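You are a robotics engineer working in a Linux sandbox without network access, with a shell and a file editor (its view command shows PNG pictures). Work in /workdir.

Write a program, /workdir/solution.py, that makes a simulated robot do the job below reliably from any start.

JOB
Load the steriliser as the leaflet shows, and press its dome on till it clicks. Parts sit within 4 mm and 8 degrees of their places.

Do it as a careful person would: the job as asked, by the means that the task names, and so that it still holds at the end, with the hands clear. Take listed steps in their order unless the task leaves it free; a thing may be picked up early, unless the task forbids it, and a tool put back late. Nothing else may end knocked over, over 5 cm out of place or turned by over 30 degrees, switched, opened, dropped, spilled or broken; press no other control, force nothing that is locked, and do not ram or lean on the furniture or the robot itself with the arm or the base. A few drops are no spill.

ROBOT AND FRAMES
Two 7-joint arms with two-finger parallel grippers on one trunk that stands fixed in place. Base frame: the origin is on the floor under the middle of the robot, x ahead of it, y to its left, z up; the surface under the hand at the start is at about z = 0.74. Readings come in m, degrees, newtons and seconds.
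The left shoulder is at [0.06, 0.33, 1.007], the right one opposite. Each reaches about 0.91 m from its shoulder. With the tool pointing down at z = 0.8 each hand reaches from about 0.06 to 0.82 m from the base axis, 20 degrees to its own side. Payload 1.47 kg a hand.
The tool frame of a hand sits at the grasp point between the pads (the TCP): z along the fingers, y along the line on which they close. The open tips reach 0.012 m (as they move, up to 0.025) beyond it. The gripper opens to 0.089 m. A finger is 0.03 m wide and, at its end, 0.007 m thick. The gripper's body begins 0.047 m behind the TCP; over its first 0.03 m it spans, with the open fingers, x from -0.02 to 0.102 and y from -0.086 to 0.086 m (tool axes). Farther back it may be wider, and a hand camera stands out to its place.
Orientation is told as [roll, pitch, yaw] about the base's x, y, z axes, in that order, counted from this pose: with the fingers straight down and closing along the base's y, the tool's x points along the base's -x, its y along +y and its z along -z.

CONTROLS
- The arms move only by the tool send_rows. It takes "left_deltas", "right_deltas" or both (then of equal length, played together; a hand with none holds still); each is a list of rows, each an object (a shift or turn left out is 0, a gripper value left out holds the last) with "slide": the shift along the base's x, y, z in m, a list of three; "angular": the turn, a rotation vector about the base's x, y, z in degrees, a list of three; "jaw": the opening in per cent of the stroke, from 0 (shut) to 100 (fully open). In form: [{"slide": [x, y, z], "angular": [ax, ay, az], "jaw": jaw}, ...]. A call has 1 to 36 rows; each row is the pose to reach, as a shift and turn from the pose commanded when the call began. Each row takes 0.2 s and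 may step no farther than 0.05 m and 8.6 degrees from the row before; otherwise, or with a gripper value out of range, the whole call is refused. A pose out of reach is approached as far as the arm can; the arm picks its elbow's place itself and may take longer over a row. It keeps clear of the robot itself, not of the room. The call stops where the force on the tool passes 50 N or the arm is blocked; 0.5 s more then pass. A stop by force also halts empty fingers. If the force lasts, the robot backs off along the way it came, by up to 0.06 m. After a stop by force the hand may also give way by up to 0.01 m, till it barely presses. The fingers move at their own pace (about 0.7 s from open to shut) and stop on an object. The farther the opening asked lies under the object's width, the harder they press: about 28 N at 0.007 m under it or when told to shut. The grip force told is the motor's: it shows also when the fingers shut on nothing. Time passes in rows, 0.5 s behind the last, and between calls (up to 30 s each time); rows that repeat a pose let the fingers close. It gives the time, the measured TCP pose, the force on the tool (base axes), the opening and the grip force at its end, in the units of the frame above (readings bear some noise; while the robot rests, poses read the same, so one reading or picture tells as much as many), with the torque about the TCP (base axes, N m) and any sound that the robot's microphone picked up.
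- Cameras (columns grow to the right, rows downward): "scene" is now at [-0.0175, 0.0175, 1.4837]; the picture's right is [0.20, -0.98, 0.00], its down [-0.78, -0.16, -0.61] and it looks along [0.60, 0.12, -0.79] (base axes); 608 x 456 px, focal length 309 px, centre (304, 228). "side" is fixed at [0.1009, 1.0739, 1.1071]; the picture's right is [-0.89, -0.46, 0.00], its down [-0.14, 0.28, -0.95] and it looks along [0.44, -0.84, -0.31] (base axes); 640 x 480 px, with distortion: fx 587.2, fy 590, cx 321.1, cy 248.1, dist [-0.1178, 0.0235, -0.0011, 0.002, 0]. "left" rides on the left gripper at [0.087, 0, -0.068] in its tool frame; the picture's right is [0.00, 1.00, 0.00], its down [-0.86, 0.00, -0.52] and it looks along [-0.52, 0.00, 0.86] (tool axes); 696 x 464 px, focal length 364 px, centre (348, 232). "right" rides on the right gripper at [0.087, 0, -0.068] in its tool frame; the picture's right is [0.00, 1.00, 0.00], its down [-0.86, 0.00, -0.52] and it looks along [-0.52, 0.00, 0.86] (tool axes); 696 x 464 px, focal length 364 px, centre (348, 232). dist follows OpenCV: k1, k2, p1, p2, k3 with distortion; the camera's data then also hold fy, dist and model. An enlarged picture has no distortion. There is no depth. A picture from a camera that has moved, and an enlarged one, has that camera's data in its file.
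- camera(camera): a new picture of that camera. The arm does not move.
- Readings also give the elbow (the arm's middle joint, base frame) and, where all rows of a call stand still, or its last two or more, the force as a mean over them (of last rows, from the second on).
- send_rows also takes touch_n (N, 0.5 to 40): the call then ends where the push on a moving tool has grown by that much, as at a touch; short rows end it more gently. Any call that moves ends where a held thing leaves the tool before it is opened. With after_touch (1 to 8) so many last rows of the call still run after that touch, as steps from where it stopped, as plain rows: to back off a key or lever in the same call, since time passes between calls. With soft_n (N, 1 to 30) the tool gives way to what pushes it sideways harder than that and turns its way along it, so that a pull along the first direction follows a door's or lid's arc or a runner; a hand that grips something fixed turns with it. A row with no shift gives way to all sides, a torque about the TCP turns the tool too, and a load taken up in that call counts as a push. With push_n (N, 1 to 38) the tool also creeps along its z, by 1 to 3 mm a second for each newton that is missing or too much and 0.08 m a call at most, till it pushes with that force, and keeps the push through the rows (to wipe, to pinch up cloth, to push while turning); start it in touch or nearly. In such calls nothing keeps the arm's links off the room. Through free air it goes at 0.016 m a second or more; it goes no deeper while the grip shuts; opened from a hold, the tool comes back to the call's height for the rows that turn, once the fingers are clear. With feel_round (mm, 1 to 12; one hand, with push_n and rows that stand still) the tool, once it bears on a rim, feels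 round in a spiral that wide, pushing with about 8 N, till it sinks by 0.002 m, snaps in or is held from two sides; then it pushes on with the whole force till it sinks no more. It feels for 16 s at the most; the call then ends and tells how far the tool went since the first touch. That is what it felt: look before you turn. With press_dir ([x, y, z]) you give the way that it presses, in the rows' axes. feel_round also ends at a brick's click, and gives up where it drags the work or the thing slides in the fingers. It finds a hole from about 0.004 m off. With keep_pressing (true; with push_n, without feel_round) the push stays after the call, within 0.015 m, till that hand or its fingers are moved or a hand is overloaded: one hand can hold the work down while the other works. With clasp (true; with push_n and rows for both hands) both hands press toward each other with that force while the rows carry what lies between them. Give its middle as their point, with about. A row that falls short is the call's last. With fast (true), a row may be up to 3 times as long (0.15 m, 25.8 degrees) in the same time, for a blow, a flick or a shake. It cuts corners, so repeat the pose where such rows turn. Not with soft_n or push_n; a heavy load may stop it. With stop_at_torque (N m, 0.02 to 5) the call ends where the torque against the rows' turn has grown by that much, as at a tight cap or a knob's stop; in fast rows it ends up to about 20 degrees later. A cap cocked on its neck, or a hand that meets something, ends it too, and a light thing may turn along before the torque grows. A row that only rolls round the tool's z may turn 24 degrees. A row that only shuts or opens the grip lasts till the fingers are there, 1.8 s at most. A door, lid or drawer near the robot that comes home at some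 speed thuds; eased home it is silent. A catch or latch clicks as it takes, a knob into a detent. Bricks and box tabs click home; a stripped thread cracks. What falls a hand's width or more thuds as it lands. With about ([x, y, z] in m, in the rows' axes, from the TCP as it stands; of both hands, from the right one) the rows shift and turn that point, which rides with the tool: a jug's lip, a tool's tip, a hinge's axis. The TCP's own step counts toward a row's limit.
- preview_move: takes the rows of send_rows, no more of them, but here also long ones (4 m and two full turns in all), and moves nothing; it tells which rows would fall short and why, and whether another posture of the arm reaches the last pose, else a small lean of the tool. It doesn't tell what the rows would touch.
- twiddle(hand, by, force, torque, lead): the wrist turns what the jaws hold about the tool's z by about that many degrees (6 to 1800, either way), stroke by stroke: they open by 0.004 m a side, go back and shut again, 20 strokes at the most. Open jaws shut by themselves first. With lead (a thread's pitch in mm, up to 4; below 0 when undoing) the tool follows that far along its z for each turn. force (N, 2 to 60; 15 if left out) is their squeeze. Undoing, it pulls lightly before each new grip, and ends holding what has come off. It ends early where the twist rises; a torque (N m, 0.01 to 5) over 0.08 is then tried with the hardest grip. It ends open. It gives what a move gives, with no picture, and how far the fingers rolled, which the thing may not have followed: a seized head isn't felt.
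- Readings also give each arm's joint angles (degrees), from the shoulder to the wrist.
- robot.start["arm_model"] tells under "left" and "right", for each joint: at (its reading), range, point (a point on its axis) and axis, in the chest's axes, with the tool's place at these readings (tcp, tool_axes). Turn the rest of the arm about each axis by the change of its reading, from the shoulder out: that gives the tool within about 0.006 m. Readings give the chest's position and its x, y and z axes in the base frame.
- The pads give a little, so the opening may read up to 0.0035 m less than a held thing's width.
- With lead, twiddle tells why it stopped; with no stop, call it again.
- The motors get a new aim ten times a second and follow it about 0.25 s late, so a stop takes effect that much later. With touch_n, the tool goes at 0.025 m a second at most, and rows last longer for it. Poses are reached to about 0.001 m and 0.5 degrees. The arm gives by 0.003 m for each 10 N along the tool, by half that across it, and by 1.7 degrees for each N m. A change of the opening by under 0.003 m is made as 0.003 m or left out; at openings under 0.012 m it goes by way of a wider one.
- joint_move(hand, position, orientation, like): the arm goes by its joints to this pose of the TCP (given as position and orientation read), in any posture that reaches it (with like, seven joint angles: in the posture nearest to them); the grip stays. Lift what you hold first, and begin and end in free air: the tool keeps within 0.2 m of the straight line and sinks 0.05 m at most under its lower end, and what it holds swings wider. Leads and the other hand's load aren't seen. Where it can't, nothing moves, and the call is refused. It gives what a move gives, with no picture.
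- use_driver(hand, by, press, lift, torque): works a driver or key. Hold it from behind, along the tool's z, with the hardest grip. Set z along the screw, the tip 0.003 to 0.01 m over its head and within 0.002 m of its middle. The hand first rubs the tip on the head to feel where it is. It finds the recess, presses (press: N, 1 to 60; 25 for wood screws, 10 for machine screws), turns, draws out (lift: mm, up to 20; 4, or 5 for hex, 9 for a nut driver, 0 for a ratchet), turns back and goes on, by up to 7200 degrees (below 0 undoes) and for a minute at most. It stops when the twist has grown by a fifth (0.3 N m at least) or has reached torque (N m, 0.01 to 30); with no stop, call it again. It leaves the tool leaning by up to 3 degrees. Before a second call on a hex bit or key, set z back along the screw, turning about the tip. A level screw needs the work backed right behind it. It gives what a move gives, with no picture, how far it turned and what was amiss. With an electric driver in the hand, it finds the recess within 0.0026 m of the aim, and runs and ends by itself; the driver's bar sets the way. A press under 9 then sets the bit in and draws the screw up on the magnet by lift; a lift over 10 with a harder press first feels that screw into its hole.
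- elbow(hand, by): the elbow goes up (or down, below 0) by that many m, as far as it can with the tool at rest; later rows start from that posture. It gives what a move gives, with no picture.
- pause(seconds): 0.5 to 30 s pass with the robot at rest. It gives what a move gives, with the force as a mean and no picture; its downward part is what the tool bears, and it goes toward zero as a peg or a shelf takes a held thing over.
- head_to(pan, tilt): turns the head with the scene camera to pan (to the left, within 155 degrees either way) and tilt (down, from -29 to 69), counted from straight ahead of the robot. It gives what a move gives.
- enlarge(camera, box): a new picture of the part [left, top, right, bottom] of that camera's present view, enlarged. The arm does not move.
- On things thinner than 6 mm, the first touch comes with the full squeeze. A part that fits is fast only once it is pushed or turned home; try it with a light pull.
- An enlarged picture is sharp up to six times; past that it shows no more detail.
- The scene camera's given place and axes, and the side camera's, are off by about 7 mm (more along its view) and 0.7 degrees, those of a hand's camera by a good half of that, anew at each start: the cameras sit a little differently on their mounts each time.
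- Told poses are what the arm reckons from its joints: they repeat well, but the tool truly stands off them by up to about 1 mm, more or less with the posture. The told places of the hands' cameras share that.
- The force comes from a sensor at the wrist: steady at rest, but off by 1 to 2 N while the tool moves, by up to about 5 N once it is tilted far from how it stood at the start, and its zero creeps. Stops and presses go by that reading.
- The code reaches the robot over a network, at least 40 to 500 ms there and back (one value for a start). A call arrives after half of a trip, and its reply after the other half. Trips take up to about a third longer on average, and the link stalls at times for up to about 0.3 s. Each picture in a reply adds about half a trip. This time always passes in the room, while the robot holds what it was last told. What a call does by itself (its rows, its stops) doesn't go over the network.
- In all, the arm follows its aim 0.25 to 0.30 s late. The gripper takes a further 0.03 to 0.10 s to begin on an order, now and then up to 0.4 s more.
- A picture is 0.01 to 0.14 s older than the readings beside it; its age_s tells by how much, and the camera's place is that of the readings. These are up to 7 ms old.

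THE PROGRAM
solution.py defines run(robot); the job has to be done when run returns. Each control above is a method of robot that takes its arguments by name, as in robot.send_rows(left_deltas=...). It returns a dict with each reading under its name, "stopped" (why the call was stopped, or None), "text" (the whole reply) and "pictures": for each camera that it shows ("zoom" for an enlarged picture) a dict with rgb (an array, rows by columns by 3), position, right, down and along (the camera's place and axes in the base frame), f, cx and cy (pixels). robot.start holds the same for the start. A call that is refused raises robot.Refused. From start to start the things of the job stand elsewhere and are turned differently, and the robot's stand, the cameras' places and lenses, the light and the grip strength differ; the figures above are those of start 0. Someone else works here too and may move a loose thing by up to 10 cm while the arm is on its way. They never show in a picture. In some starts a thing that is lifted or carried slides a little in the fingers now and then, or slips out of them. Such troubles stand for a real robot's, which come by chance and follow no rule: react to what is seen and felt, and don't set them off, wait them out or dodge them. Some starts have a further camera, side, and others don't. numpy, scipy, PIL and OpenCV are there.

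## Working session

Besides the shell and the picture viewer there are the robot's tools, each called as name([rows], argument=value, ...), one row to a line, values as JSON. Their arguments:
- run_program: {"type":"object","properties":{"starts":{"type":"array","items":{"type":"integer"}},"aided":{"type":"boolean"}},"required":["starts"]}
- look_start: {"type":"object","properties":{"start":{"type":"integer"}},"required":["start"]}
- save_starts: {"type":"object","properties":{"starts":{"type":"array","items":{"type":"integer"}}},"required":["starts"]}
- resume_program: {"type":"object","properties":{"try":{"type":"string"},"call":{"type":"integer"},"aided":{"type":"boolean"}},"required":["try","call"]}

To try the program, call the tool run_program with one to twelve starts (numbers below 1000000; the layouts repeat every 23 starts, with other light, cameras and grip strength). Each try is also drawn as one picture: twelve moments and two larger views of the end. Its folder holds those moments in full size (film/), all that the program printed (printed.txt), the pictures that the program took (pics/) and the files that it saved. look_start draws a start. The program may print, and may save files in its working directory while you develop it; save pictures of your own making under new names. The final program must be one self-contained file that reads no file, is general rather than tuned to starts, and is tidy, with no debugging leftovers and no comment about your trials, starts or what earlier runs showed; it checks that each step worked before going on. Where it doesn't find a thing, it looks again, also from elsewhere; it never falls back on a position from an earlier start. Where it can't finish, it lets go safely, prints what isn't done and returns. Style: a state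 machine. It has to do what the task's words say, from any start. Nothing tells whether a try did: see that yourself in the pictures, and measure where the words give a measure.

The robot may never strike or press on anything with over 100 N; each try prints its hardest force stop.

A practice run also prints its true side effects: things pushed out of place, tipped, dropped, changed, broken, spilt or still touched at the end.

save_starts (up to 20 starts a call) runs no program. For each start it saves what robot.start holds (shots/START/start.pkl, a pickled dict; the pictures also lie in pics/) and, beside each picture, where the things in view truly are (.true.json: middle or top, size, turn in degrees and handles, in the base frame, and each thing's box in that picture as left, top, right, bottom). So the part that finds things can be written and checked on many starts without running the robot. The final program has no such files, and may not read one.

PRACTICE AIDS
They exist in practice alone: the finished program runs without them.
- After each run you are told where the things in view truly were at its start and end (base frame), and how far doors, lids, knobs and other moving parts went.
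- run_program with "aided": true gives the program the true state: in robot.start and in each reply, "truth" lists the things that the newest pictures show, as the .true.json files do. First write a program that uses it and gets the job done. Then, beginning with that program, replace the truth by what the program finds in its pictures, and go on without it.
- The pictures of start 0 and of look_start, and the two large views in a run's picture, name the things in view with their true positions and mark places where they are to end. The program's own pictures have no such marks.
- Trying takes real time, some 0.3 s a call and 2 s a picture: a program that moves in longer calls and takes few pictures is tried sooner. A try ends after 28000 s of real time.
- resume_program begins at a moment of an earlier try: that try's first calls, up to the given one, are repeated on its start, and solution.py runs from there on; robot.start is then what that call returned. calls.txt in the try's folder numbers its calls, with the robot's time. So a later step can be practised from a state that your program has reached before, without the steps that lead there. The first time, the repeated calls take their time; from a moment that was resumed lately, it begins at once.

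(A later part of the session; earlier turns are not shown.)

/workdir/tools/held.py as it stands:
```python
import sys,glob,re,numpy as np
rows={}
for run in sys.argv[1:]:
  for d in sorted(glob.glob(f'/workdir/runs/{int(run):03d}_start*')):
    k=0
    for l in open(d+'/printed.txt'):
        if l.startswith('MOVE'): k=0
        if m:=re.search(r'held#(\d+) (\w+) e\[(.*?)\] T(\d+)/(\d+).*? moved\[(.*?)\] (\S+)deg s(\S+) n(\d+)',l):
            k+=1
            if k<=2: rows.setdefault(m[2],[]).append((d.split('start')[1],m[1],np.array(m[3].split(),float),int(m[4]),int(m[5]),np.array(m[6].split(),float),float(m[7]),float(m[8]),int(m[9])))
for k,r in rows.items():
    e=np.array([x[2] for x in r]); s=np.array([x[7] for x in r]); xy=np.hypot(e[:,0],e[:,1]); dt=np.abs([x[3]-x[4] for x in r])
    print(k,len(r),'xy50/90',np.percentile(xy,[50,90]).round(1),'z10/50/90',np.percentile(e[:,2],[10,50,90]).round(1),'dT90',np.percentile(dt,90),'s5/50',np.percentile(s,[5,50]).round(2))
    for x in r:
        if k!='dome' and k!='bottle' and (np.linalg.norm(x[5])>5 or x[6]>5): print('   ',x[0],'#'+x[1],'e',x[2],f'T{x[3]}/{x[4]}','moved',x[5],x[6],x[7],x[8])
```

run_program(starts=[0,3,5,7,8,9,11,12,13,14], aided=true)

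```text
start 0: the program ran to its end; ended at 643 s after 391 calls; force stops 0; side effects: none; picture: runs/017_start0/film.png
truly, at the start (base frame, m): steriliser base middle [0.634, 0.176, 0.761], turned 57.0 degrees; peg rack middle [0.652, 0.513, 0.779], turned -158.0 degrees; upturned bottle middle [0.414, 0.637, 0.765], turned -180.0 degrees; bottle collar middle [0.35, 0.238, 0.75], turned 72.0 degrees; latex teat middle [0.459, -0.075, 0.759], turned -162.0 degrees; upturned bottle middle [0.425, 0.428, 0.806], turned -65.0 degrees; bottle collar middle [0.4, 0.033, 0.75], turned 27.0 degrees; latex teat middle [0.366, -0.238, 0.759], turned -18.0 degrees; upturned bottle middle [0.37, 0.337, 0.796], turned -156.0 degrees; bottle collar middle [0.443, -0.245, 0.75], turned -83.0 degrees; latex teat middle [0.479, -0.381, 0.759], turned -117.0 degrees; soother middle [0.425, 0.264, 0.776], turned -90.0 degrees; soother middle [0.492, 0.065, 0.754], turned -97.0 degrees; steriliser dome middle [0.646, -0.201, 0.819], turned 85.0 degrees; draining board middle [0.425, 0.35, 0.76], turned -90.0 degrees
truly, at the end (base frame, m): steriliser base middle [0.635, 0.176, 0.761], turned 57.0 degrees; peg rack middle [0.635, 0.174, 0.797], turned 171.0 degrees; upturned bottle middle [0.565, 0.184, 0.818], turned -97.0 degrees; bottle collar middle [0.646, 0.244, 0.772], turned 4.0 degrees; latex teat middle [0.677, 0.118, 0.801], turned -45.0 degrees; upturned bottle middle [0.705, 0.164, 0.818], turned -102.0 degrees; bottle collar middle [0.677, 0.118, 0.772], turned 5.0 degrees; latex teat middle [0.645, 0.244, 0.801], turned -2.0 degrees; upturned bottle middle [0.626, 0.105, 0.818], turned -179.0 degrees; bottle collar middle [0.579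, 0.132, 0.772], turned -46.0 degrees; latex teat middle [0.579, 0.133, 0.801], turned -62.0 degrees; soother middle [0.692, 0.216, 0.788], turned -82.0 degrees; soother middle [0.594, 0.231, 0.788], turned -173.0 degrees; steriliser dome middle [0.635, 0.176, 0.849], turned 137.0 degrees; draining board middle [0.425, 0.35, 0.76], turned -90.0 degrees

start 3: the program ran to its end; ended at 705 s after 410 calls; force stops 0; side effects: none; picture: runs/017_start3/film.png
truly, at the start (base frame, m): steriliser base middle [0.743, 0.059, 0.761], turned -77.0 degrees; peg rack middle [0.771, 0.343, 0.779], turned -85.0 degrees; upturned bottle middle [0.555, 0.515, 0.796], turned 83.0 degrees; bottle collar middle [0.518, 0.006, 0.75], turned -128.0 degrees; latex teat middle [0.537, -0.379, 0.759], turned 175.0 degrees; upturned bottle middle [0.461, 0.158, 0.796], turned 95.0 degrees; bottle collar middle [0.513, -0.207, 0.75], turned 12.0 degrees; latex teat middle [0.464, -0.071, 0.759], turned 53.0 degrees; upturned bottle middle [0.554, 0.293, 0.806], turned 150.0 degrees; bottle collar middle [0.524, -0.294, 0.75], turned 160.0 degrees; latex teat middle [0.548, -0.436, 0.759], turned -162.0 degrees; soother middle [0.467, 0.079, 0.763], turned -104.0 degrees; soother middle [0.525, 0.082, 0.776], turned -90.0 degrees; steriliser dome middle [0.723, -0.233, 0.819], turned -89.0 degrees; draining board middle [0.525, 0.25, 0.76], turned -90.0 degrees
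truly, at the end (base frame, m): steriliser base middle [0.743, 0.059, 0.761], turned -77.0 degrees; peg rack middle [0.744, 0.059, 0.797], turned -108.0 degrees; upturned bottle middle [0.812, 0.037, 0.818], turned -6.0 degrees; bottle collar middle [0.778, -0.002, 0.772], turned 165.0 degrees; latex teat middle [0.679, 0.081, 0.801], turned -84.0 degrees; upturned bottle middle [0.723, -0.007, 0.818], turned 99.0 degrees; bottle collar middle [0.678, 0.081, 0.772], turned 50.0 degrees; latex teat middle [0.807, 0.091, 0.801], turned 24.0 degrees; upturned bottle middle [0.767, 0.126, 0.818], turned 94.0 degrees; bottle collar middle [0.807, 0.09, 0.772], turned -124.0 degrees; latex teat middle [0.777, -0.003, 0.801], turned -16.0 degrees; soother middle [0.682, 0.027, 0.788], turned -74.0 degrees; soother middle [0.713, 0.122, 0.788], turned -87.0 degrees; steriliser dome middle [0.743, 0.059, 0.849], turned -43.0 degrees

start 5: the program ran to its end; ended at 680 s after 397 calls; force stops 0; side effects: none; picture: runs/017_start5/film.png
truly, at the start (base frame, m): steriliser base middle [0.679, 0.174, 0.761], turned -96.0 degrees; peg rack middle [0.702, 0.576, 0.779], turned -83.0 degrees; upturned bottle middle [0.498, 0.527, 0.806], turned -93.0 degrees; bottle collar middle [0.501, 0.118, 0.75], turned -84.0 degrees; latex teat middle [0.453, -0.249, 0.759], turned 83.0 degrees; upturned bottle middle [0.41, 0.554, 0.796], turned 2.0 degrees; bottle collar middle [0.45, 0.05, 0.75], turned -89.0 degrees; latex teat middle [0.461, -0.159, 0.759], turned 114.0 degrees; upturned bottle middle [0.646, 0.389, 0.796], turned 26.0 degrees; bottle collar middle [0.559, -0.148, 0.75], turned -87.0 degrees; latex teat middle [0.547, -0.024,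 0.759], turned 162.0 degrees; soother middle [0.482, 0.635, 0.763], turned -7.0 degrees; soother middle [0.421, 0.222, 0.763], turned -38.0 degrees; steriliser dome middle [0.741, -0.145, 0.819], turned 109.0 degrees; draining board middle [0.49, 0.367, 0.76], turned -93.0 degrees
truly, at the end (base frame, m): steriliser base middle [0.679, 0.174, 0.761], turned -96.0 degrees; peg rack middle [0.681, 0.175, 0.797], turned -116.0 degrees; upturned bottle middle [0.744, 0.144, 0.818], turned -124.0 degrees; bottle collar middle [0.617, 0.204, 0.772], turned -38.0 degrees; latex teat middle [0.618, 0.205, 0.801], turned 75.0 degrees; upturned bottle middle [0.651, 0.112, 0.818], turned -46.0 degrees; bottle collar middle [0.704, 0.108, 0.772], turned -81.0 degrees; latex teat middle [0.704, 0.109, 0.801], turned 147.0 degrees; upturned bottle middle [0.712, 0.237, 0.818], turned 2.0 degrees; bottle collar middle [0.747, 0.197, 0.772], turned 54.0 degrees; latex teat middle [0.747, 0.197, 0.801], turned -152.0 degrees; soother middle [0.614, 0.152, 0.788], turned -47.0 degrees; soother middle [0.659, 0.24, 0.788], turned -29.0 degrees; steriliser dome middle [0.679, 0.174, 0.849], turned 152.0 degrees; draining board middle [0.49, 0.367, 0.76], turned -93.0 degrees

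start 7: the program ran to its end; ended at 710 s after 380 calls; force stops 0; side effects: none; picture: runs/017_start7/film.png
truly, at the start (base frame, m): steriliser base middle [0.742, 0.113, 0.761], turned -97.0 degrees; peg rack middle [0.799, 0.48, 0.779], turned 83.0 degrees; upturned bottle middle [0.525, 0.46, 0.806], turned -90.0 degrees; bottle collar middle [0.455, 0.209, 0.75], turned 81.0 degrees; latex teat middle [0.577, -0.206, 0.759], turned 62.0 degrees; upturned bottle middle [0.525, 0.378, 0.806], turned -65.0 degrees; bottle collar middle [0.502, -0.174, 0.75], turned -106.0 degrees; latex teat middle [0.612, -0.367, 0.759], turned -139.0 degrees; upturned bottle middle [0.5, 0.042, 0.796], turned -41.0 degrees; bottle collar middle [0.567, -0.053, 0.75], turned 88.0 degrees; latex teat middle [0.522, -0.298, 0.759], turned -35.0 degrees; soother middle [0.458, 0.506, 0.763], turned -16.0 degrees; soother middle [0.638, 0.287, 0.763], turned -32.0 degrees; steriliser dome middle [0.762, -0.195, 0.819], turned -180.0 degrees; draining board middle [0.525, 0.3, 0.76], turned -90.0 degrees
truly, at the end (base frame, m): steriliser base middle [0.743, 0.112, 0.761], turned -97.0 degrees; peg rack middle [0.744, 0.112, 0.797], turned 42.0 degrees; upturned bottle middle [0.698, 0.164, 0.818], turned -117.0 degrees; bottle collar middle [0.675, 0.116, 0.772], turned 100.0 degrees; latex teat middle [0.791, 0.06, 0.801], turned 116.0 degrees; upturned bottle middle [0.693, 0.065, 0.818], turned -90.0 degrees; bottle collar middle [0.747, 0.182, 0.772], turned -96.0 degrees; latex teat middle [0.675, 0.115, 0.801], turned -150.0 degrees; upturned bottle middle [0.797, 0.159, 0.818], turned 6.0 degrees; bottle collar middle [0.792, 0.061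, 0.772], turned 80.0 degrees; latex teat middle [0.748, 0.182, 0.801], turned 2.0 degrees; soother middle [0.742, 0.042, 0.788], turned -48.0 degrees; soother middle [0.814, 0.109, 0.788], turned 53.0 degrees; steriliser dome middle [0.743, 0.112, 0.849], turned 176.0 degrees; draining board middle [0.525, 0.3, 0.76], turned -90.0 degrees

start 8: the program ran to its end; ended at 832 s after 444 calls; force stops 0; side effects: none; picture: runs/017_start8/film.png
truly, at the start (base frame, m): steriliser base middle [0.735, 0.213, 0.761], turned -94.0 degrees; peg rack middle [0.748, 0.512, 0.779], turned -77.0 degrees; upturned bottle middle [0.501, 0.554, 0.806], turned 160.0 degrees; bottle collar middle [0.528, 0.134, 0.75], turned -111.0 degrees; latex teat middle [0.567, -0.224, 0.759], turned -3.0 degrees; upturned bottle middle [0.481, 0.285, 0.796], turned -82.0 degrees; bottle collar middle [0.504, 0.046, 0.75], turned -167.0 degrees; latex teat middle [0.599, -0.15, 0.759], turned -147.0 degrees; upturned bottle middle [0.654, 0.348, 0.764], turned 90.0 degrees; bottle collar middle [0.559, -0.056, 0.75], turned 171.0 degrees; latex teat middle [0.574, 0.025, 0.759], turned 174.0 degrees; soother middle [0.491, 0.385, 0.763], turned 99.0 degrees; soother middle [0.494, 0.218, 0.763], turned -28.0 degrees; steriliser dome middle [0.839, -0.08, 0.819], turned 176.0 degrees; draining board middle [0.536, 0.414, 0.76], turned -88.0 degrees
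truly, at the end (base frame, m): steriliser base middle [0.736, 0.213, 0.761], turned -94.0 degrees; peg rack middle [0.736, 0.213, 0.797], turned -103.0 degrees; upturned bottle middle [0.804, 0.197, 0.818], turned 165.0 degrees; bottle collar middle [0.774, 0.154, 0.772], turned -95.0 degrees; latex teat middle [0.668, 0.229, 0.801], turned 104.0 degrees; upturned bottle middle [0.753, 0.281, 0.818], turned -85.0 degrees; bottle collar middle [0.668, 0.228, 0.772], turned -110.0 degrees; latex teat middle [0.773, 0.154, 0.801], turned -149.0 degrees; upturned bottle middle [0.72, 0.143, 0.818], turned 131.0 degrees; bottle collar middle [0.795, 0.25, 0.772], turned -143.0 degrees; latex teat middle [0.796, 0.251, 0.801], turned -155.0 degrees; soother middle [0.699, 0.272, 0.788], turned 80.0 degrees; soother middle [0.676, 0.175, 0.788], turned -7.0 degrees; steriliser dome middle [0.736, 0.213, 0.849], turned -173.0 degrees; draining board middle [0.536, 0.414, 0.76], turned -88.0 degrees

start 9: the program ran to its end; ended at 783 s after 385 calls; force stops 0; side effects: none; picture: runs/017_start9/film.png
truly, at the start (base frame, m): steriliser base middle [0.634, 0.114, 0.761], turned -102.0 degrees; peg rack middle [0.655, 0.409, 0.779], turned -10.0 degrees; upturned bottle middle [0.478, 0.419, 0.796], turned -59.0 degrees; bottle collar middle [0.412, 0.041, 0.75], turned -26.0 degrees; latex teat middle [0.409, -0.188, 0.759], turned -127.0 degrees; upturned bottle middle [0.476, 0.498, 0.796], turned -170.0 degrees; bottle collar middle [0.466, -0.402, 0.75], turned 103.0 degrees; latex teat middle [0.455, -0.325, 0.759], turned -103.0 degrees; upturned bottle middle [0.503, 0.343, 0.765], turned -81.0 degrees; bottle collar middle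 [0.38, -0.081, 0.75], turned -117.0 degrees; latex teat middle [0.401, -0.405, 0.759], turned -151.0 degrees; soother middle [0.347, 0.153, 0.763], turned 69.0 degrees; soother middle [0.346, 0.359, 0.763], turned 143.0 degrees; steriliser dome middle [0.641, -0.195, 0.819], turned 19.0 degrees; draining board middle [0.389, 0.323, 0.76], turned -89.0 degrees
truly, at the end (base frame, m): steriliser base middle [0.634, 0.114, 0.761], turned -102.0 degrees; peg rack middle [0.635, 0.114, 0.797], turned -43.0 degrees; upturned bottle middle [0.683, 0.164, 0.818], turned -92.0 degrees; bottle collar middle [0.705, 0.116, 0.772], turned -29.0 degrees; latex teat middle [0.705, 0.116, 0.801], turned -93.0 degrees; upturned bottle middle [0.687, 0.066, 0.818], turned 134.0 degrees; bottle collar middle [0.587, 0.063, 0.772], turned 148.0 degrees; latex teat middle [0.632, 0.183, 0.801], turned -87.0 degrees; upturned bottle middle [0.584, 0.162, 0.818], turned 68.0 degrees; bottle collar middle [0.632, 0.184, 0.772], turned -120.0 degrees; latex teat middle [0.588, 0.062, 0.801], turned -59.0 degrees; soother middle [0.638, 0.044, 0.788], turned 81.0 degrees; soother middle [0.566, 0.111, 0.788], turned 109.0 degrees; steriliser dome middle [0.634, 0.114, 0.849], turned 44.0 degrees; draining board middle [0.389, 0.323, 0.76], turned -89.0 degrees

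start 11: the program ran to its end; ended at 757 s after 411 calls; force stops 0; side effects: none; picture: runs/017_start11/film.png
truly, at the start (base frame, m): steriliser base middle [0.718, 0.216, 0.761], turned -103.0 degrees; peg rack middle [0.747, 0.517, 0.779], turned -96.0 degrees; upturned bottle middle [0.596, 0.628, 0.765], turned 124.0 degrees; bottle collar middle [0.552, 0.001, 0.75], turned -33.0 degrees; latex teat middle [0.499, -0.34, 0.759], turned 44.0 degrees; upturned bottle middle [0.584, 0.417, 0.796], turned -63.0 degrees; bottle collar middle [0.562, -0.083, 0.75], turned -76.0 degrees; latex teat middle [0.644, -0.284, 0.759], turned -31.0 degrees; upturned bottle middle [0.459, 0.332, 0.796], turned 75.0 degrees; bottle collar middle [0.557, -0.237, 0.75], turned 50.0 degrees; latex teat middle [0.478, 0.026, 0.759], turned -56.0 degrees; soother middle [0.531, 0.308, 0.772], turned -11.0 degrees; soother middle [0.451, 0.23, 0.763], turned 90.0 degrees; steriliser dome middle [0.737, -0.073, 0.819], turned 90.0 degrees; draining board middle [0.525, 0.35, 0.76], turned -90.0 degrees
truly, at the end (base frame, m): steriliser base middle [0.719, 0.215, 0.761], turned -103.0 degrees; peg rack middle [0.719, 0.215, 0.797], turned -132.0 degrees; upturned bottle middle [0.673, 0.162, 0.818], turned -123.0 degrees; bottle collar middle [0.724, 0.145, 0.772], turned -20.0 degrees; latex teat middle [0.723, 0.144, 0.801], turned 62.0 degrees; upturned bottle middle [0.772, 0.168, 0.818], turned -124.0 degrees; bottle collar middle [0.789, 0.218, 0.772], turned -60.0 degrees; latex teat middle [0.667, 0.262, 0.801], turned 54.0 degrees; upturned bottle middle [0.767, 0.267, 0.818], turned 73.0 degrees; bottle collar middle [0.667,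 0.262, 0.772], turned 115.0 degrees; latex teat middle [0.79, 0.219, 0.801], turned -98.0 degrees; soother middle [0.65, 0.211, 0.788], turned -20.0 degrees; soother middle [0.715, 0.284, 0.788], turned 97.0 degrees; steriliser dome middle [0.719, 0.215, 0.849], turned 104.0 degrees; draining board middle [0.525, 0.35, 0.76], turned -90.0 degrees

start 12: the program ran to its end; ended at 919 s after 503 calls; force stops 0; side effects: none; picture: runs/017_start12/film.png
truly, at the start (base frame, m): steriliser base middle [0.671, 0.166, 0.761], turned -164.0 degrees; peg rack middle [0.741, 0.501, 0.779], turned -173.0 degrees; upturned bottle middle [0.522, 0.639, 0.796], turned -51.0 degrees; bottle collar middle [0.464, 0.073, 0.75], turned 139.0 degrees; latex teat middle [0.42, -0.153, 0.759], turned 90.0 degrees; upturned bottle middle [0.426, 0.606, 0.796], turned 20.0 degrees; bottle collar middle [0.477, -0.281, 0.75], turned 137.0 degrees; latex teat middle [0.475, -0.006, 0.759], turned 174.0 degrees; upturned bottle middle [0.475, 0.346, 0.806], turned -40.0 degrees; bottle collar middle [0.475, -0.163, 0.75], turned 93.0 degrees; latex teat middle [0.492, -0.076, 0.759], turned -3.0 degrees; soother middle [0.548, 0.272, 0.76], turned 68.0 degrees; soother middle [0.404, 0.15, 0.763], turned 105.0 degrees; steriliser dome middle [0.693, -0.146, 0.819], turned -79.0 degrees; draining board middle [0.475, 0.35, 0.76], turned -90.0 degrees
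truly, at the end (base frame, m): steriliser base middle [0.671, 0.166, 0.761], turned -164.0 degrees; peg rack middle [0.673, 0.166, 0.797], turned 163.0 degrees; upturned bottle middle [0.741, 0.146, 0.818], turned -96.0 degrees; bottle collar middle [0.706, 0.105, 0.772], turned 149.0 degrees; latex teat middle [0.693, 0.233, 0.801], turned 116.0 degrees; upturned bottle middle [0.607, 0.187, 0.818], turned -35.0 degrees; bottle collar middle [0.612, 0.133, 0.772], turned 168.0 degrees; latex teat middle [0.706, 0.105, 0.801], turned -159.0 degrees; upturned bottle middle [0.653, 0.099, 0.818], turned -72.0 degrees; bottle collar middle [0.693, 0.233, 0.772], turned 84.0 degrees; latex teat middle [0.611, 0.134, 0.801], turned 58.0 degrees; soother middle [0.64, 0.229, 0.788], turned 24.0 degrees; soother middle [0.735, 0.199, 0.788], turned 123.0 degrees; steriliser dome middle [0.671, 0.166, 0.849], turned -41.0 degrees; draining board middle [0.475, 0.35, 0.76], turned -90.0 degrees

start 13: the program ran to its end; ended at 810 s after 408 calls; force stops 0; side effects: none; picture: runs/017_start13/film.png
truly, at the start (base frame, m): steriliser base middle [0.699, 0.109, 0.761], turned -97.0 degrees; peg rack middle [0.739, 0.536, 0.779], turned 147.0 degrees; upturned bottle middle [0.478, 0.551, 0.796], turned 18.0 degrees; bottle collar middle [0.51, -0.002, 0.75], turned -79.0 degrees; latex teat middle [0.492, -0.172, 0.759], turned -51.0 degrees; upturned bottle middle [0.475, 0.295, 0.806], turned -174.0 degrees; bottle collar middle [0.445, -0.073, 0.75], turned -160.0 degrees; latex teat middle [0.481, -0.306, 0.759], turned -149.0 degrees; upturned bottle middle [0.582, 0.333, 0.796], turned -119.0 degrees; bottle collar middle [0.603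, -0.353, 0.75], turned -82.0 degrees; latex teat middle [0.405, -0.217, 0.759], turned -178.0 degrees; soother middle [0.4, 0.362, 0.763], turned 175.0 degrees; soother middle [0.478, 0.083, 0.754], turned 29.0 degrees; steriliser dome middle [0.676, -0.15, 0.819], turned -89.0 degrees; draining board middle [0.475, 0.3, 0.76], turned -90.0 degrees
truly, at the end (base frame, m): steriliser base middle [0.7, 0.109, 0.761], turned -97.0 degrees; peg rack middle [0.701, 0.108, 0.797], turned 114.0 degrees; upturned bottle middle [0.674, 0.172, 0.818], turned -17.0 degrees; bottle collar middle [0.766, 0.137, 0.772], turned -27.0 degrees; latex teat middle [0.765, 0.136, 0.801], turned -18.0 degrees; upturned bottle middle [0.638, 0.08, 0.818], turned 156.0 degrees; bottle collar middle [0.675, 0.043, 0.772], turned -84.0 degrees; latex teat middle [0.637, 0.133, 0.801], turned -69.0 degrees; upturned bottle middle [0.729, 0.044, 0.818], turned -116.0 degrees; bottle collar middle [0.635, 0.134, 0.772], turned -44.0 degrees; latex teat middle [0.676, 0.042, 0.801], turned -177.0 degrees; soother middle [0.727, 0.173, 0.788], turned 165.0 degrees; soother middle [0.766, 0.083, 0.788], turned 116.0 degrees; steriliser dome middle [0.7, 0.109, 0.849], turned -78.0 degrees; draining board middle [0.475, 0.3, 0.76], turned -90.0 degrees

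start 14: the program ran to its end; ended at 885 s after 427 calls; force stops 0; side effects: none; picture: runs/017_start14/film.png
truly, at the start (base frame, m): steriliser base middle [0.669, 0.086, 0.761], turned 86.0 degrees; peg rack middle [0.681, 0.374, 0.779], turned -80.0 degrees; upturned bottle middle [0.444, 0.544, 0.796], turned -134.0 degrees; bottle collar middle [0.483, 0.012, 0.75], turned 81.0 degrees; latex teat middle [0.43, -0.186, 0.759], turned 170.0 degrees; upturned bottle middle [0.367, 0.391, 0.796], turned -166.0 degrees; bottle collar middle [0.384, -0.015, 0.75], turned -73.0 degrees; latex teat middle [0.519, -0.329, 0.759], turned 123.0 degrees; upturned bottle middle [0.427, 0.238, 0.806], turned -176.0 degrees; bottle collar middle [0.396, -0.102, 0.75], turned -106.0 degrees; latex teat middle [0.443, -0.288, 0.759], turned 41.0 degrees; soother middle [0.357, 0.11, 0.763], turned 175.0 degrees; soother middle [0.479, 0.134, 0.772], turned 133.0 degrees; steriliser dome middle [0.632, -0.173, 0.819], turned -90.0 degrees; draining board middle [0.449, 0.275, 0.76], turned -88.0 degrees
truly, at the end (base frame, m): steriliser base middle [0.669, 0.086, 0.761], turned 86.0 degrees; peg rack middle [0.669, 0.085, 0.797], turned -96.0 degrees; upturned bottle middle [0.678, 0.153, 0.818], turned 174.0 degrees; bottle collar middle [0.713, 0.031, 0.772], turned 19.0 degrees; latex teat middle [0.725, 0.128, 0.801], turned -160.0 degrees; upturned bottle middle [0.663, 0.015, 0.818], turned -155.0 degrees; bottle collar middle [0.6, 0.094, 0.772], turned -35.0 degrees; latex teat middle [0.6, 0.093, 0.801], turned -178.0 degrees; upturned bottle middle [0.74, 0.076, 0.818], turned 143.0 degrees; bottle collar middle [0.725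, 0.129, 0.772], turned -166.0 degrees; latex teat middle [0.713, 0.03, 0.801], turned 65.0 degrees; soother middle [0.626, 0.14, 0.788], turned -159.0 degrees; soother middle [0.614, 0.042, 0.788], turned 141.0 degrees; steriliser dome middle [0.669, 0.086, 0.849], turned -68.0 degrees; draining board middle [0.449, 0.275, 0.76], turned -88.0 degrees
```

```bash
cd /workdir && python3 tools/line.py 17; python3 tools/held.py 17; cp solution.py tmp/solution_017_dev.py; mkdir -p tmp/src_017 && cp src/* tmp/src_017/
```

```text
0: R c c c t t t' s s58' b b b91 D' P ~snap | DONE | END 391 643.1 cpu 97 real 874
3: R c c' c t t' t' s s b b b' D' P ~snap | DONE | END 410 705.0 cpu 114 real 927
5: R c ~thud !carry@67:stopped (left hand): held thing ! Lcol c c c t t t s s b b b D' P ~snap | DONE | END 397 679.5 cpu 117 real 940
7: R c c c t t t' s s b b b D' P ~snap | DONE | END 380 709.5 cpu 109 real 1005
8: R c c c t t t s s b b b90>90 b90 D' D !set_down@399:part met something on way down! P ~snap | DONE | END 444 831.9 cpu 107 real 1092
9: R c c c' t t t' s s b b b89 D' P ~snap | DONE | END 385 783.0 cpu 95 real 969
11: Mbot R c c c t t t s s b b b90>90 b88 D P ~snap | DONE | END 411 757.3 cpu 101 real 1007
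12: R c c c t !grasp@148:stopped in row 3 (left hand): he! Ltea t !grasp@166:fingers did not close on part! Ltea t !grasp@192:stopped in row 2 (left hand): he! Ltea t t !grasp@236:stopped in row 4 (left hand): he! Ltea t t s s130>72' s60' b b b D P ~snap | DONE | END 503 919.3 cpu 121 real 1128
13: R c c c' t t t' s58 s b b b D P ~snap | DONE | END 408 809.7 cpu 109 real 1063
14: Mbot R !grasp@38:fingers did not close on part! Lrac R c c c t t t' !grasp@214:stopped in row 2 (right hand): h! s s b b b D' P ~snap | DONE | END 427 885.0 cpu 119 real 1121
rack 20 xy50/90 [0.8 1.5] z10/50/90 [-1.1  0.2  0.6] dT90 1.0 s5/50 [0.75 0.82]
collar 61 xy50/90 [1.  1.5] z10/50/90 [-1.4  0.1  0.9] dT90 1.0 s5/50 [0.68 0.8 ]
teat 60 xy50/90 [1.1 1.9] z10/50/90 [-3.7 -0.4  1.3] dT90 1.0 s5/50 [0.88 0.96]
    14 #217 e [-0.8  0.2  1.9] T1/1 moved [ 1.4 -0.1 -6.2] 1.3 0.98 1
soother 42 xy50/90 [0.9 1.6] z10/50/90 [-1.8  0.   0.9] dT90 1.0 s5/50 [0.7  0.84]
bottle 64 xy50/90 [1.6 2.5] z10/50/90 [-5.2 -2.2  0.4] dT90 2.0 s5/50 [0.47 0.6 ]
dome 22 xy50/90 [0.8 2.3] z10/50/90 [-1.6 -0.9  0.4] dT90 0.9000000000000021 s5/50 [0.79 0.94]
```

```bash
cd /workdir && ls && wc -l src/*.py && ls runs 2>/dev/null | tail -20
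```

```text
build.sh
explib.py
pics
runs
shots
solution.py
src
start0
tmp
tools
  132 src/10_geometry.py
  261 src/20_shapes.py
   37 src/25_gripper.py
  315 src/30_vision.py
  208 src/35_search.py
  251 src/40_arm.py
  163 src/50_plan.py
  168 src/55_scene.py
  344 src/60_job.py
 1879 total
016_start10
016_start11
016_start12
016_start3
016_start4
016_start5
016_start6
016_start7
016_start8
016_start9
017_start0
017_start11
017_start12
017_start13
017_start14
017_start3
017_start5
017_start7
017_start8
017_start9
```

```bash
cd /workdir && cat src/60_job.py
```

```text
# ---------------------------------------------------------------- the job

class State(Enum):
    SURVEY = auto()
    SEARCH = auto()
    CALIBRATE = auto()
    PLAN = auto()
    APPROACH = auto()
    GRASP = auto()
    CARRY = auto()
    SET_DOWN = auto()
    CHECK = auto()
    INSPECT = auto()
    PRESS = auto()
    RECOVER = auto()
    SET_ASIDE = auto()
    FINISH = auto()


# Where each hand's camera looks first: x, y and the side (degrees) it looks from.
FIRST_LOOKS = {"right": [(0.58, -0.15, 100), (0.7, -0.17, 10), (0.56, -0.15, -80)],
               "left": [(0.58, 0.38, -100), (0.6, 0.38, -10), (0.6, 0.42, 80)]}
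FURTHER_LOOKS = [(0.5, 0.5), (0.5, -0.15), (0.5, 0.2), (0.78, 0), (0.76, 0.45), (0.6, -0.45)]
HOVER = 0.075
MOST_STEPS, MOST_MISHAPS, MOST_PRESSES = 300, 20, 3


class Job:
    def __init__(self, robot):
        self.arms = self.left, self.right = Arm(robot, "left"), Arm(robot, "right")
        self.arm, self.scene = self.right, Scene()
        self.move, self.first_views, self.shunned = None, [], []
        self.searches = self.presses = 0
        self.step, self.in_doubt, self.clicked = None, False, False
        self.unconfirmed = np.zeros(3)

    def run(self):
        state, mishaps = State.SURVEY, 0
        for steps in range(2 * MOST_STEPS):
            if state is State.FINISH or state is State.PLAN and (steps > MOST_STEPS or mishaps > MOST_MISHAPS):
                break
            try:
                state = getattr(self, state.name.lower())()
            except Interrupted as reason:
                print(f"{state.name.lower()} interrupted: {reason}")
                state, mishaps = State.RECOVER if mishaps < 2 * MOST_MISHAPS else State.FINISH, mishaps + 1
        self.finish()

    # Helpers.

    def park(self, arm, terrain):
        if np.linalg.norm(arm.tool.p - arm.parking.p) > 0.02:
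            self.arm = arm
            arm.travel(arm.parking, terrain)

    def take_turn(self, arm, terrain):
        """Only one arm is over the table at a time."""
        self.park(self.right if arm is self.left else self.left, terrain)
        self.arm = arm

    def look_round(self, target, sides, distance, terrain, arm=None):
        """Pictures of the target from these sides (degrees from straight beyond it), by the nearer arm if none is given."""
        arm = arm or min(self.arms, key=lambda arm: np.linalg.norm(target - arm.shoulder))
        self.take_turn(arm, terrain)
        views = []
        for side in sorted(sides, reverse=bool(arm.joints[6] < 0)):
            if pose := viewpoint(arm, terrain, target, bearing(target - arm.shoulder) + side * DEGREE, distance):
                arm.travel(pose, terrain)
                arm.set_jaw(STROKE)
                views.append(arm.look())
        return views

    def planner(self, part):
        return Planner(self.arms, part, self.scene.things + self.scene.lost, self.shunned)

    def measure_held(self, view):
        """Finds how the part lies in the fingers: it can slide and swing only between the pads."""
        move = self.move
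        if not move.arm.holds(move.grip):
            raise Interrupted("the part has left the fingers")
        squash = np.eye(3)
        if move.grip.soft:
            across, flattening = move.held.R[1], 1 - move.arm.width / move.grip.width
            bulge = np.cross(across, UP)
            squash = np.eye(3) - flattening * (np.outer(across, across) - 0.3 * np.outer(bulge, bulge))
        kind, expected, fits = move.part.kind, view.tool * move.held, []
        # Of the dome the camera sees only the knob well, which does not tell how the dome leans.
        swings, spread = ((0,), 0.2) if kind is dome_kind else ((0, -14, 14, -28, 28), 4)
        for angle, slide in product(swings, (0, -9, 9)):
            start = expected.turned(angle * DEGREE * view.tool.R[:, 1], expected.apply(move.grip.middle)).moved(slide * MM * UP)
            part = Thing(kind, start, squash)
            share = adjust({part: Guess(start, (3, 0.5, 3), (0.2, spread, 0.2), view.tool.R)}, [view], WIDE[1:])[part]
            fits.append((share - 0.25 * bool(angle or slide), part.pose))
            if fits[0][0] > kind.least_share:
                break
        share, pose = max(fits, key=lambda fit: fit[0])
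        if share > 0.8 * kind.least_share:
            move.held = view.tool.inverse() * pose

    def placing_pose(self, planner, goal):
        move = self.move
        merits, tools = planner.places(move.arm, move.grip, move.held.inverse()[None], goal)
        return merits[0], tools[0]

    # The states.

    def survey(self):
        """Looks over the table from high up and finds the things."""
        scene, unknown = self.scene, Terrain([], floor=1.01)
        views = [arm.look() for arm in self.arms]
        for self.arm in (self.right, self.left):
            arm = self.arm
            for x, y, side in sorted(FIRST_LOOKS[arm.side], key=lambda look: look[2] * np.sign(arm.joints[6])):
                arm.travel(viewpoint(arm, unknown, np.array([x, y, TABLE]), side * DEGREE, 0.46), unknown)
                views.append(arm.look())
            if arm is self.right:
                self.park(arm, unknown)
        scene.first_sight(views)
        self.first_views = views
        return State.SEARCH

    def search(self):
        """Looks for what is missing: where it was last, then over the rest of the table."""
        scene = self.scene
        targets = [thing.middle for thing in scene.lost[:1]] * 2 + [np.array([x, y, TABLE]) for x, y in FURTHER_LOOKS]
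        if not scene.missing():
            self.searches = 0
        elif self.searches < len(targets):
            sides, distance = ((-60, 50, 130), 0.42) if self.searches else ((-110, 0, 110), 0.33)
            self.searches += 1
            views = self.look_round(targets[self.searches - 1], sides, distance, scene.terrain(TABLE + 0.16))
            scene.review(views)
            scene.find_missing(views)
            return State.SEARCH
        if not scene.things:
            return State.FINISH
        return State.CALIBRATE if scene.table is None else State.PLAN

    def calibrate(self):
        """Takes close pictures with each hand, which settle how its camera is mounted."""
        scene, views = self.scene, self.first_views
        terrain = scene.terrain()
        for arm, kinds in ((self.left, [rack_kind]), (self.right, [collar_kind, teat_kind])):
            if middles := [thing.middle for thing in scene.things if thing.kind in kinds]:
                target = min(middles, key=lambda middle: np.linalg.norm(middle - arm.shoulder))
                views = views + self.look_round(target, (-90, 90), 0.22, terrain, arm)
        scene.calibrate(scene.things, views, NEAR, by_holes=True)
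        for thing in scene.things:
            if thing.kind not in FIXTURES:
                measure(thing, views, NEAR, scene.besides(thing))
        scene.note_table()
        return State.PLAN

    def plan(self):
        """Chooses the next move: the best of a part to its seat, or else one to a better place on the table."""
        scene = self.scene
        kind = next(iter(scene.undone()), None)
        if self.in_doubt or self.step and kind is not self.step:
            return State.INSPECT
        if kind is None:
            return State.FINISH if self.clicked or self.presses >= MOST_PRESSES else State.PRESS
        planners = [self.planner(part) for part in scene.all_of(kind) if not scene.is_seated(part)]
        move = None
        for seat in scene.empty_seats(kind):
            move = best_of(planner.best_move(seat) for planner in planners)
            for planner in planners:
                if not move or move.merit < Planner.GOOD:
                    to_beat = -np.inf if not move else move.merit + 3 * (not move.rest)
                    move = planner.relay(scene.free_spots(planner.part, planner.without), seat, to_beat) or move
            if move:
                self.move = move
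                return State.APPROACH
        return State.FINISH

    def approach(self):
        """Goes over the part and looks whether it and its neighbours are where they were."""
        move, scene = self.move, self.scene
        arm, part = move.arm, move.part
        terrain = scene.terrain()
        self.take_turn(arm, terrain)
        arm.travel(move.pick, terrain, over=HOVER)
        arm.set_jaw(max(move.opening, 0.06))
        before, view = Thing(part.kind, part.pose), arm.look()
        if not scene.confirm(part, [view]) and np.linalg.norm(part.middle - self.unconfirmed) > 4 * MM:
            self.unconfirmed = part.middle
            scene.lose(part)
        if not scene.review([view], but=part) or part in scene.lost:
            return State.SEARCH
        if np.linalg.norm(part.middle - before.middle) > 3 * MM:
            return State.PLAN
        move.pick = move.pick.turned(swing(before.pose.axis, part.pose.axis), before.middle).moved(part.middle - before.middle)
        return State.GRASP

    def grasp(self):
        move = self.move
        arm, grip = move.arm, move.grip
        self.shunned.append(move.pick)
        arm.set_jaw(move.opening)
        arm.settle(move.pick.moved(HOVER * UP))
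        if arm.glide(move.pick, step=0.005, touch=5):
            raise Interrupted("the fingers met something on the way down")
        arm.settle(move.pick)
        arm.set_jaw(grip.squeezed)
        if not arm.holds(grip):
            raise Interrupted("the fingers did not close on the part")
        self.shunned.pop()
        move.held = arm.tool.inverse() * move.part.pose
        move.held = move.held.moved([0, -move.held.apply(grip.middle)[1], 0])
        arm.glide(arm.tool.moved(0.05 * UP), step=0.015)
        return State.CARRY

    def carry(self):
        """Brings the part over its goal, and measures it there against what it is to go on."""
        move, scene = self.move, self.scene
        arm, part = move.arm, move.part
        planner = self.planner(part)
        self.measure_held(arm.look())
        merit, place = self.placing_pose(planner, move.goal)
        if not np.isfinite(merit):
            move.mishaps += 1
            return State.SET_ASIDE if move.mishaps < 6 else State.FINISH
        goal = place * move.held
        rise = 0.02 - planner.without.gap(goal.apply(part.kind.shape.skin))
        arm.travel(place, planner.without, max(rise, 0.04), move.held.apply(part.kind.shape.surface(0.01)))
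        view = arm.look()
        self.measure_held(view)
        part.pose = view.tool * move.held
        if not move.rest and part.kind in PLACES:
            rack = scene.all_of(rack_kind)[0]
            before = rack.pose
            if scene.confirm(rack, [view], NEAR):
                goal = rack.pose * before.inverse() * goal
        move.goal = goal
        return State.SET_DOWN

    def set_down(self):
        move = self.move
        arm, part = move.arm, move.part
        place = move.goal * move.held.inverse()
        arm.settle(place.moved((arm.tool.p[2] - place.p[2]) * UP))
        early = 20 * MM if move.rest else 4 * MM
        if arm.glide(place.moved(early * UP), step=0.004, touch=8 if move.grip.soft else 5):
            raise Interrupted("the part met something on the way down")
        arm.glide(place.moved(-(2 if move.rest else 1) * MM * UP), step=0.001, touch=3)
        part.pose, move.held, self.step = move.rest or arm.tool * move.held, None, part.kind
        arm.set_jaw(move.grip.width + Planner.RELEASE)
        arm.glide(arm.tool.moved(HOVER * UP), step=0.015)
        return State.CHECK

    def check(self):
        """Looks whether the part stayed where it was let go."""
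        arm, part = self.move.arm, self.move.part
        arm.set_jaw(STROKE)
        if part.kind in PLACES and not self.scene.confirm(part, [arm.look()]):
            self.scene.lose(part)
        return State.SEARCH

    def inspect(self):
        """Looks at the steriliser from three sides when a step is done."""
        scene = self.scene
        for base in scene.all_of(base_kind):
            closed = dome_kind not in scene.undone()
            target = base.pose.apply((0.12 if closed else 0.04) * UP)
            scene.inspect(self.look_round(target, (-110, 0, 110), 0.27, scene.terrain()))
        self.step, self.in_doubt = None, False
        return State.SEARCH

    def press(self):
        """Presses on the dome's knob with shut fingers, harder step by step, till it clicks."""
        scene = self.scene
        self.presses += 1
        terrain, top = scene.terrain(), scene.all_of(dome_kind)[0].pose.apply(DOME.height * UP)
        azimuth, lean = grid(np.arange(0, 360, 15) * DEGREE, np.arange(0, 41, 5) * DEGREE, [0]).T[:2]
        R = attitude(azimuth, 0.0, lean)
        edge = np.column_stack([-PAD_HALF * np.minimum(lean / (5 * DEGREE), 1), 0 * lean, fingertip(0.0) + 0 * lean])
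        tools = Pose(top - dot(R, edge[:, None]), R)
        strains = np.array([arm.postures(tools, 0.05)[1] + lean / (10 * DEGREE) for arm in self.arms])
        side, best = np.unravel_index(np.argmin(strains), strains.shape)
        arm, touch = self.arms[side], tools[best]
        self.take_turn(arm, terrain)
        arm.set_jaw(0.0)
        arm.travel(touch, terrain, over=0.025)
        arm.settle(touch.moved(0.025 * UP))
        clicks, unloaded = arm.clicks, arm.force[2]
        if not arm.glide(touch.moved(-0.012 * UP), step=0.002, touch=3):
            scene.lose(scene.all_of(dome_kind)[0])
            raise Interrupted("the dome's knob is not there")
        for _ in range(30):
            if arm.clicks > clicks or arm.force[2] - unloaded > 45:
                break
            arm.glide(arm.tool.moved(-2 * MM * UP), step=0.001)
        self.clicked, self.in_doubt = arm.clicks > clicks, True
        arm.glide(touch.moved(0.05 * UP))
        return State.PLAN

    def recover(self):
        """After a mishap: tries again with a part that is still held, else lets go, backs off and looks anew."""
        arm, move, scene = self.arm, self.move, self.scene
        if move and move.held:
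            arm.wait()
            if arm.holds(move.grip):
                move.mishaps += 1
                arm.glide(arm.tool.moved(0.04 * UP))
                return State.CARRY if move.mishaps < 3 else State.SET_ASIDE if move.mishaps < 6 else State.FINISH
            move.part.pose, move.held = Pose.flat(*(arm.tool * move.held).p[:2], TABLE), None
        if move and arm is move.arm and arm.width < move.opening:
            arm.set_jaw(move.opening)
        arm.glide(arm.tool.moved(0.06 * UP))
        if move and move.part in scene.things and not scene.is_seated(move.part):
            scene.lose(move.part)
        self.searches = 0
        return State.SEARCH if self.first_views else State.SURVEY

    def set_aside(self):
        """Finds a place on the table for a part that cannot go to its goal as it is held."""
        move = self.move
        planner = self.planner(move.part)
        rests = list(planner.rests(self.scene.free_spots(move.part, planner.without)))
        if not rests:
            return State.FINISH
        merits = [self.placing_pose(planner, goal)[0] - 0.1 * rest.tilt for goal, rest in rests]
        move.goal, move.rest = rests[np.argmax(merits)]
        self.in_doubt = True
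        return State.CARRY

    def finish(self):
        """Lets go of what is still held, takes the hands clear and tells what is not done."""
        move = self.move
        try:
            if move and move.held:
                move.arm.glide(move.arm.tool.moved((TABLE - move.arm.tool.p[2]) * UP), step=0.005, touch=4)
                move.part.pose = move.arm.tool * move.held
                move.arm.set_jaw(move.opening)
                move.arm.glide(move.arm.tool.moved(HOVER * UP))
            for arm in sorted(self.arms, key=lambda arm: arm is not self.arm):
                self.park(arm, self.scene.terrain())
        except Interrupted as reason:
            print(f"the hands could not be taken clear: {reason}")
        undone = [f"{kind.name} not in place" for kind in self.scene.undone()] + ["dome not clicked home"] * (not self.clicked)
        print("Not done: " + ", ".join(undone) if undone else "Done: the steriliser is loaded and its dome has clicked.")


def run(robot):
    Job(robot).run()
```

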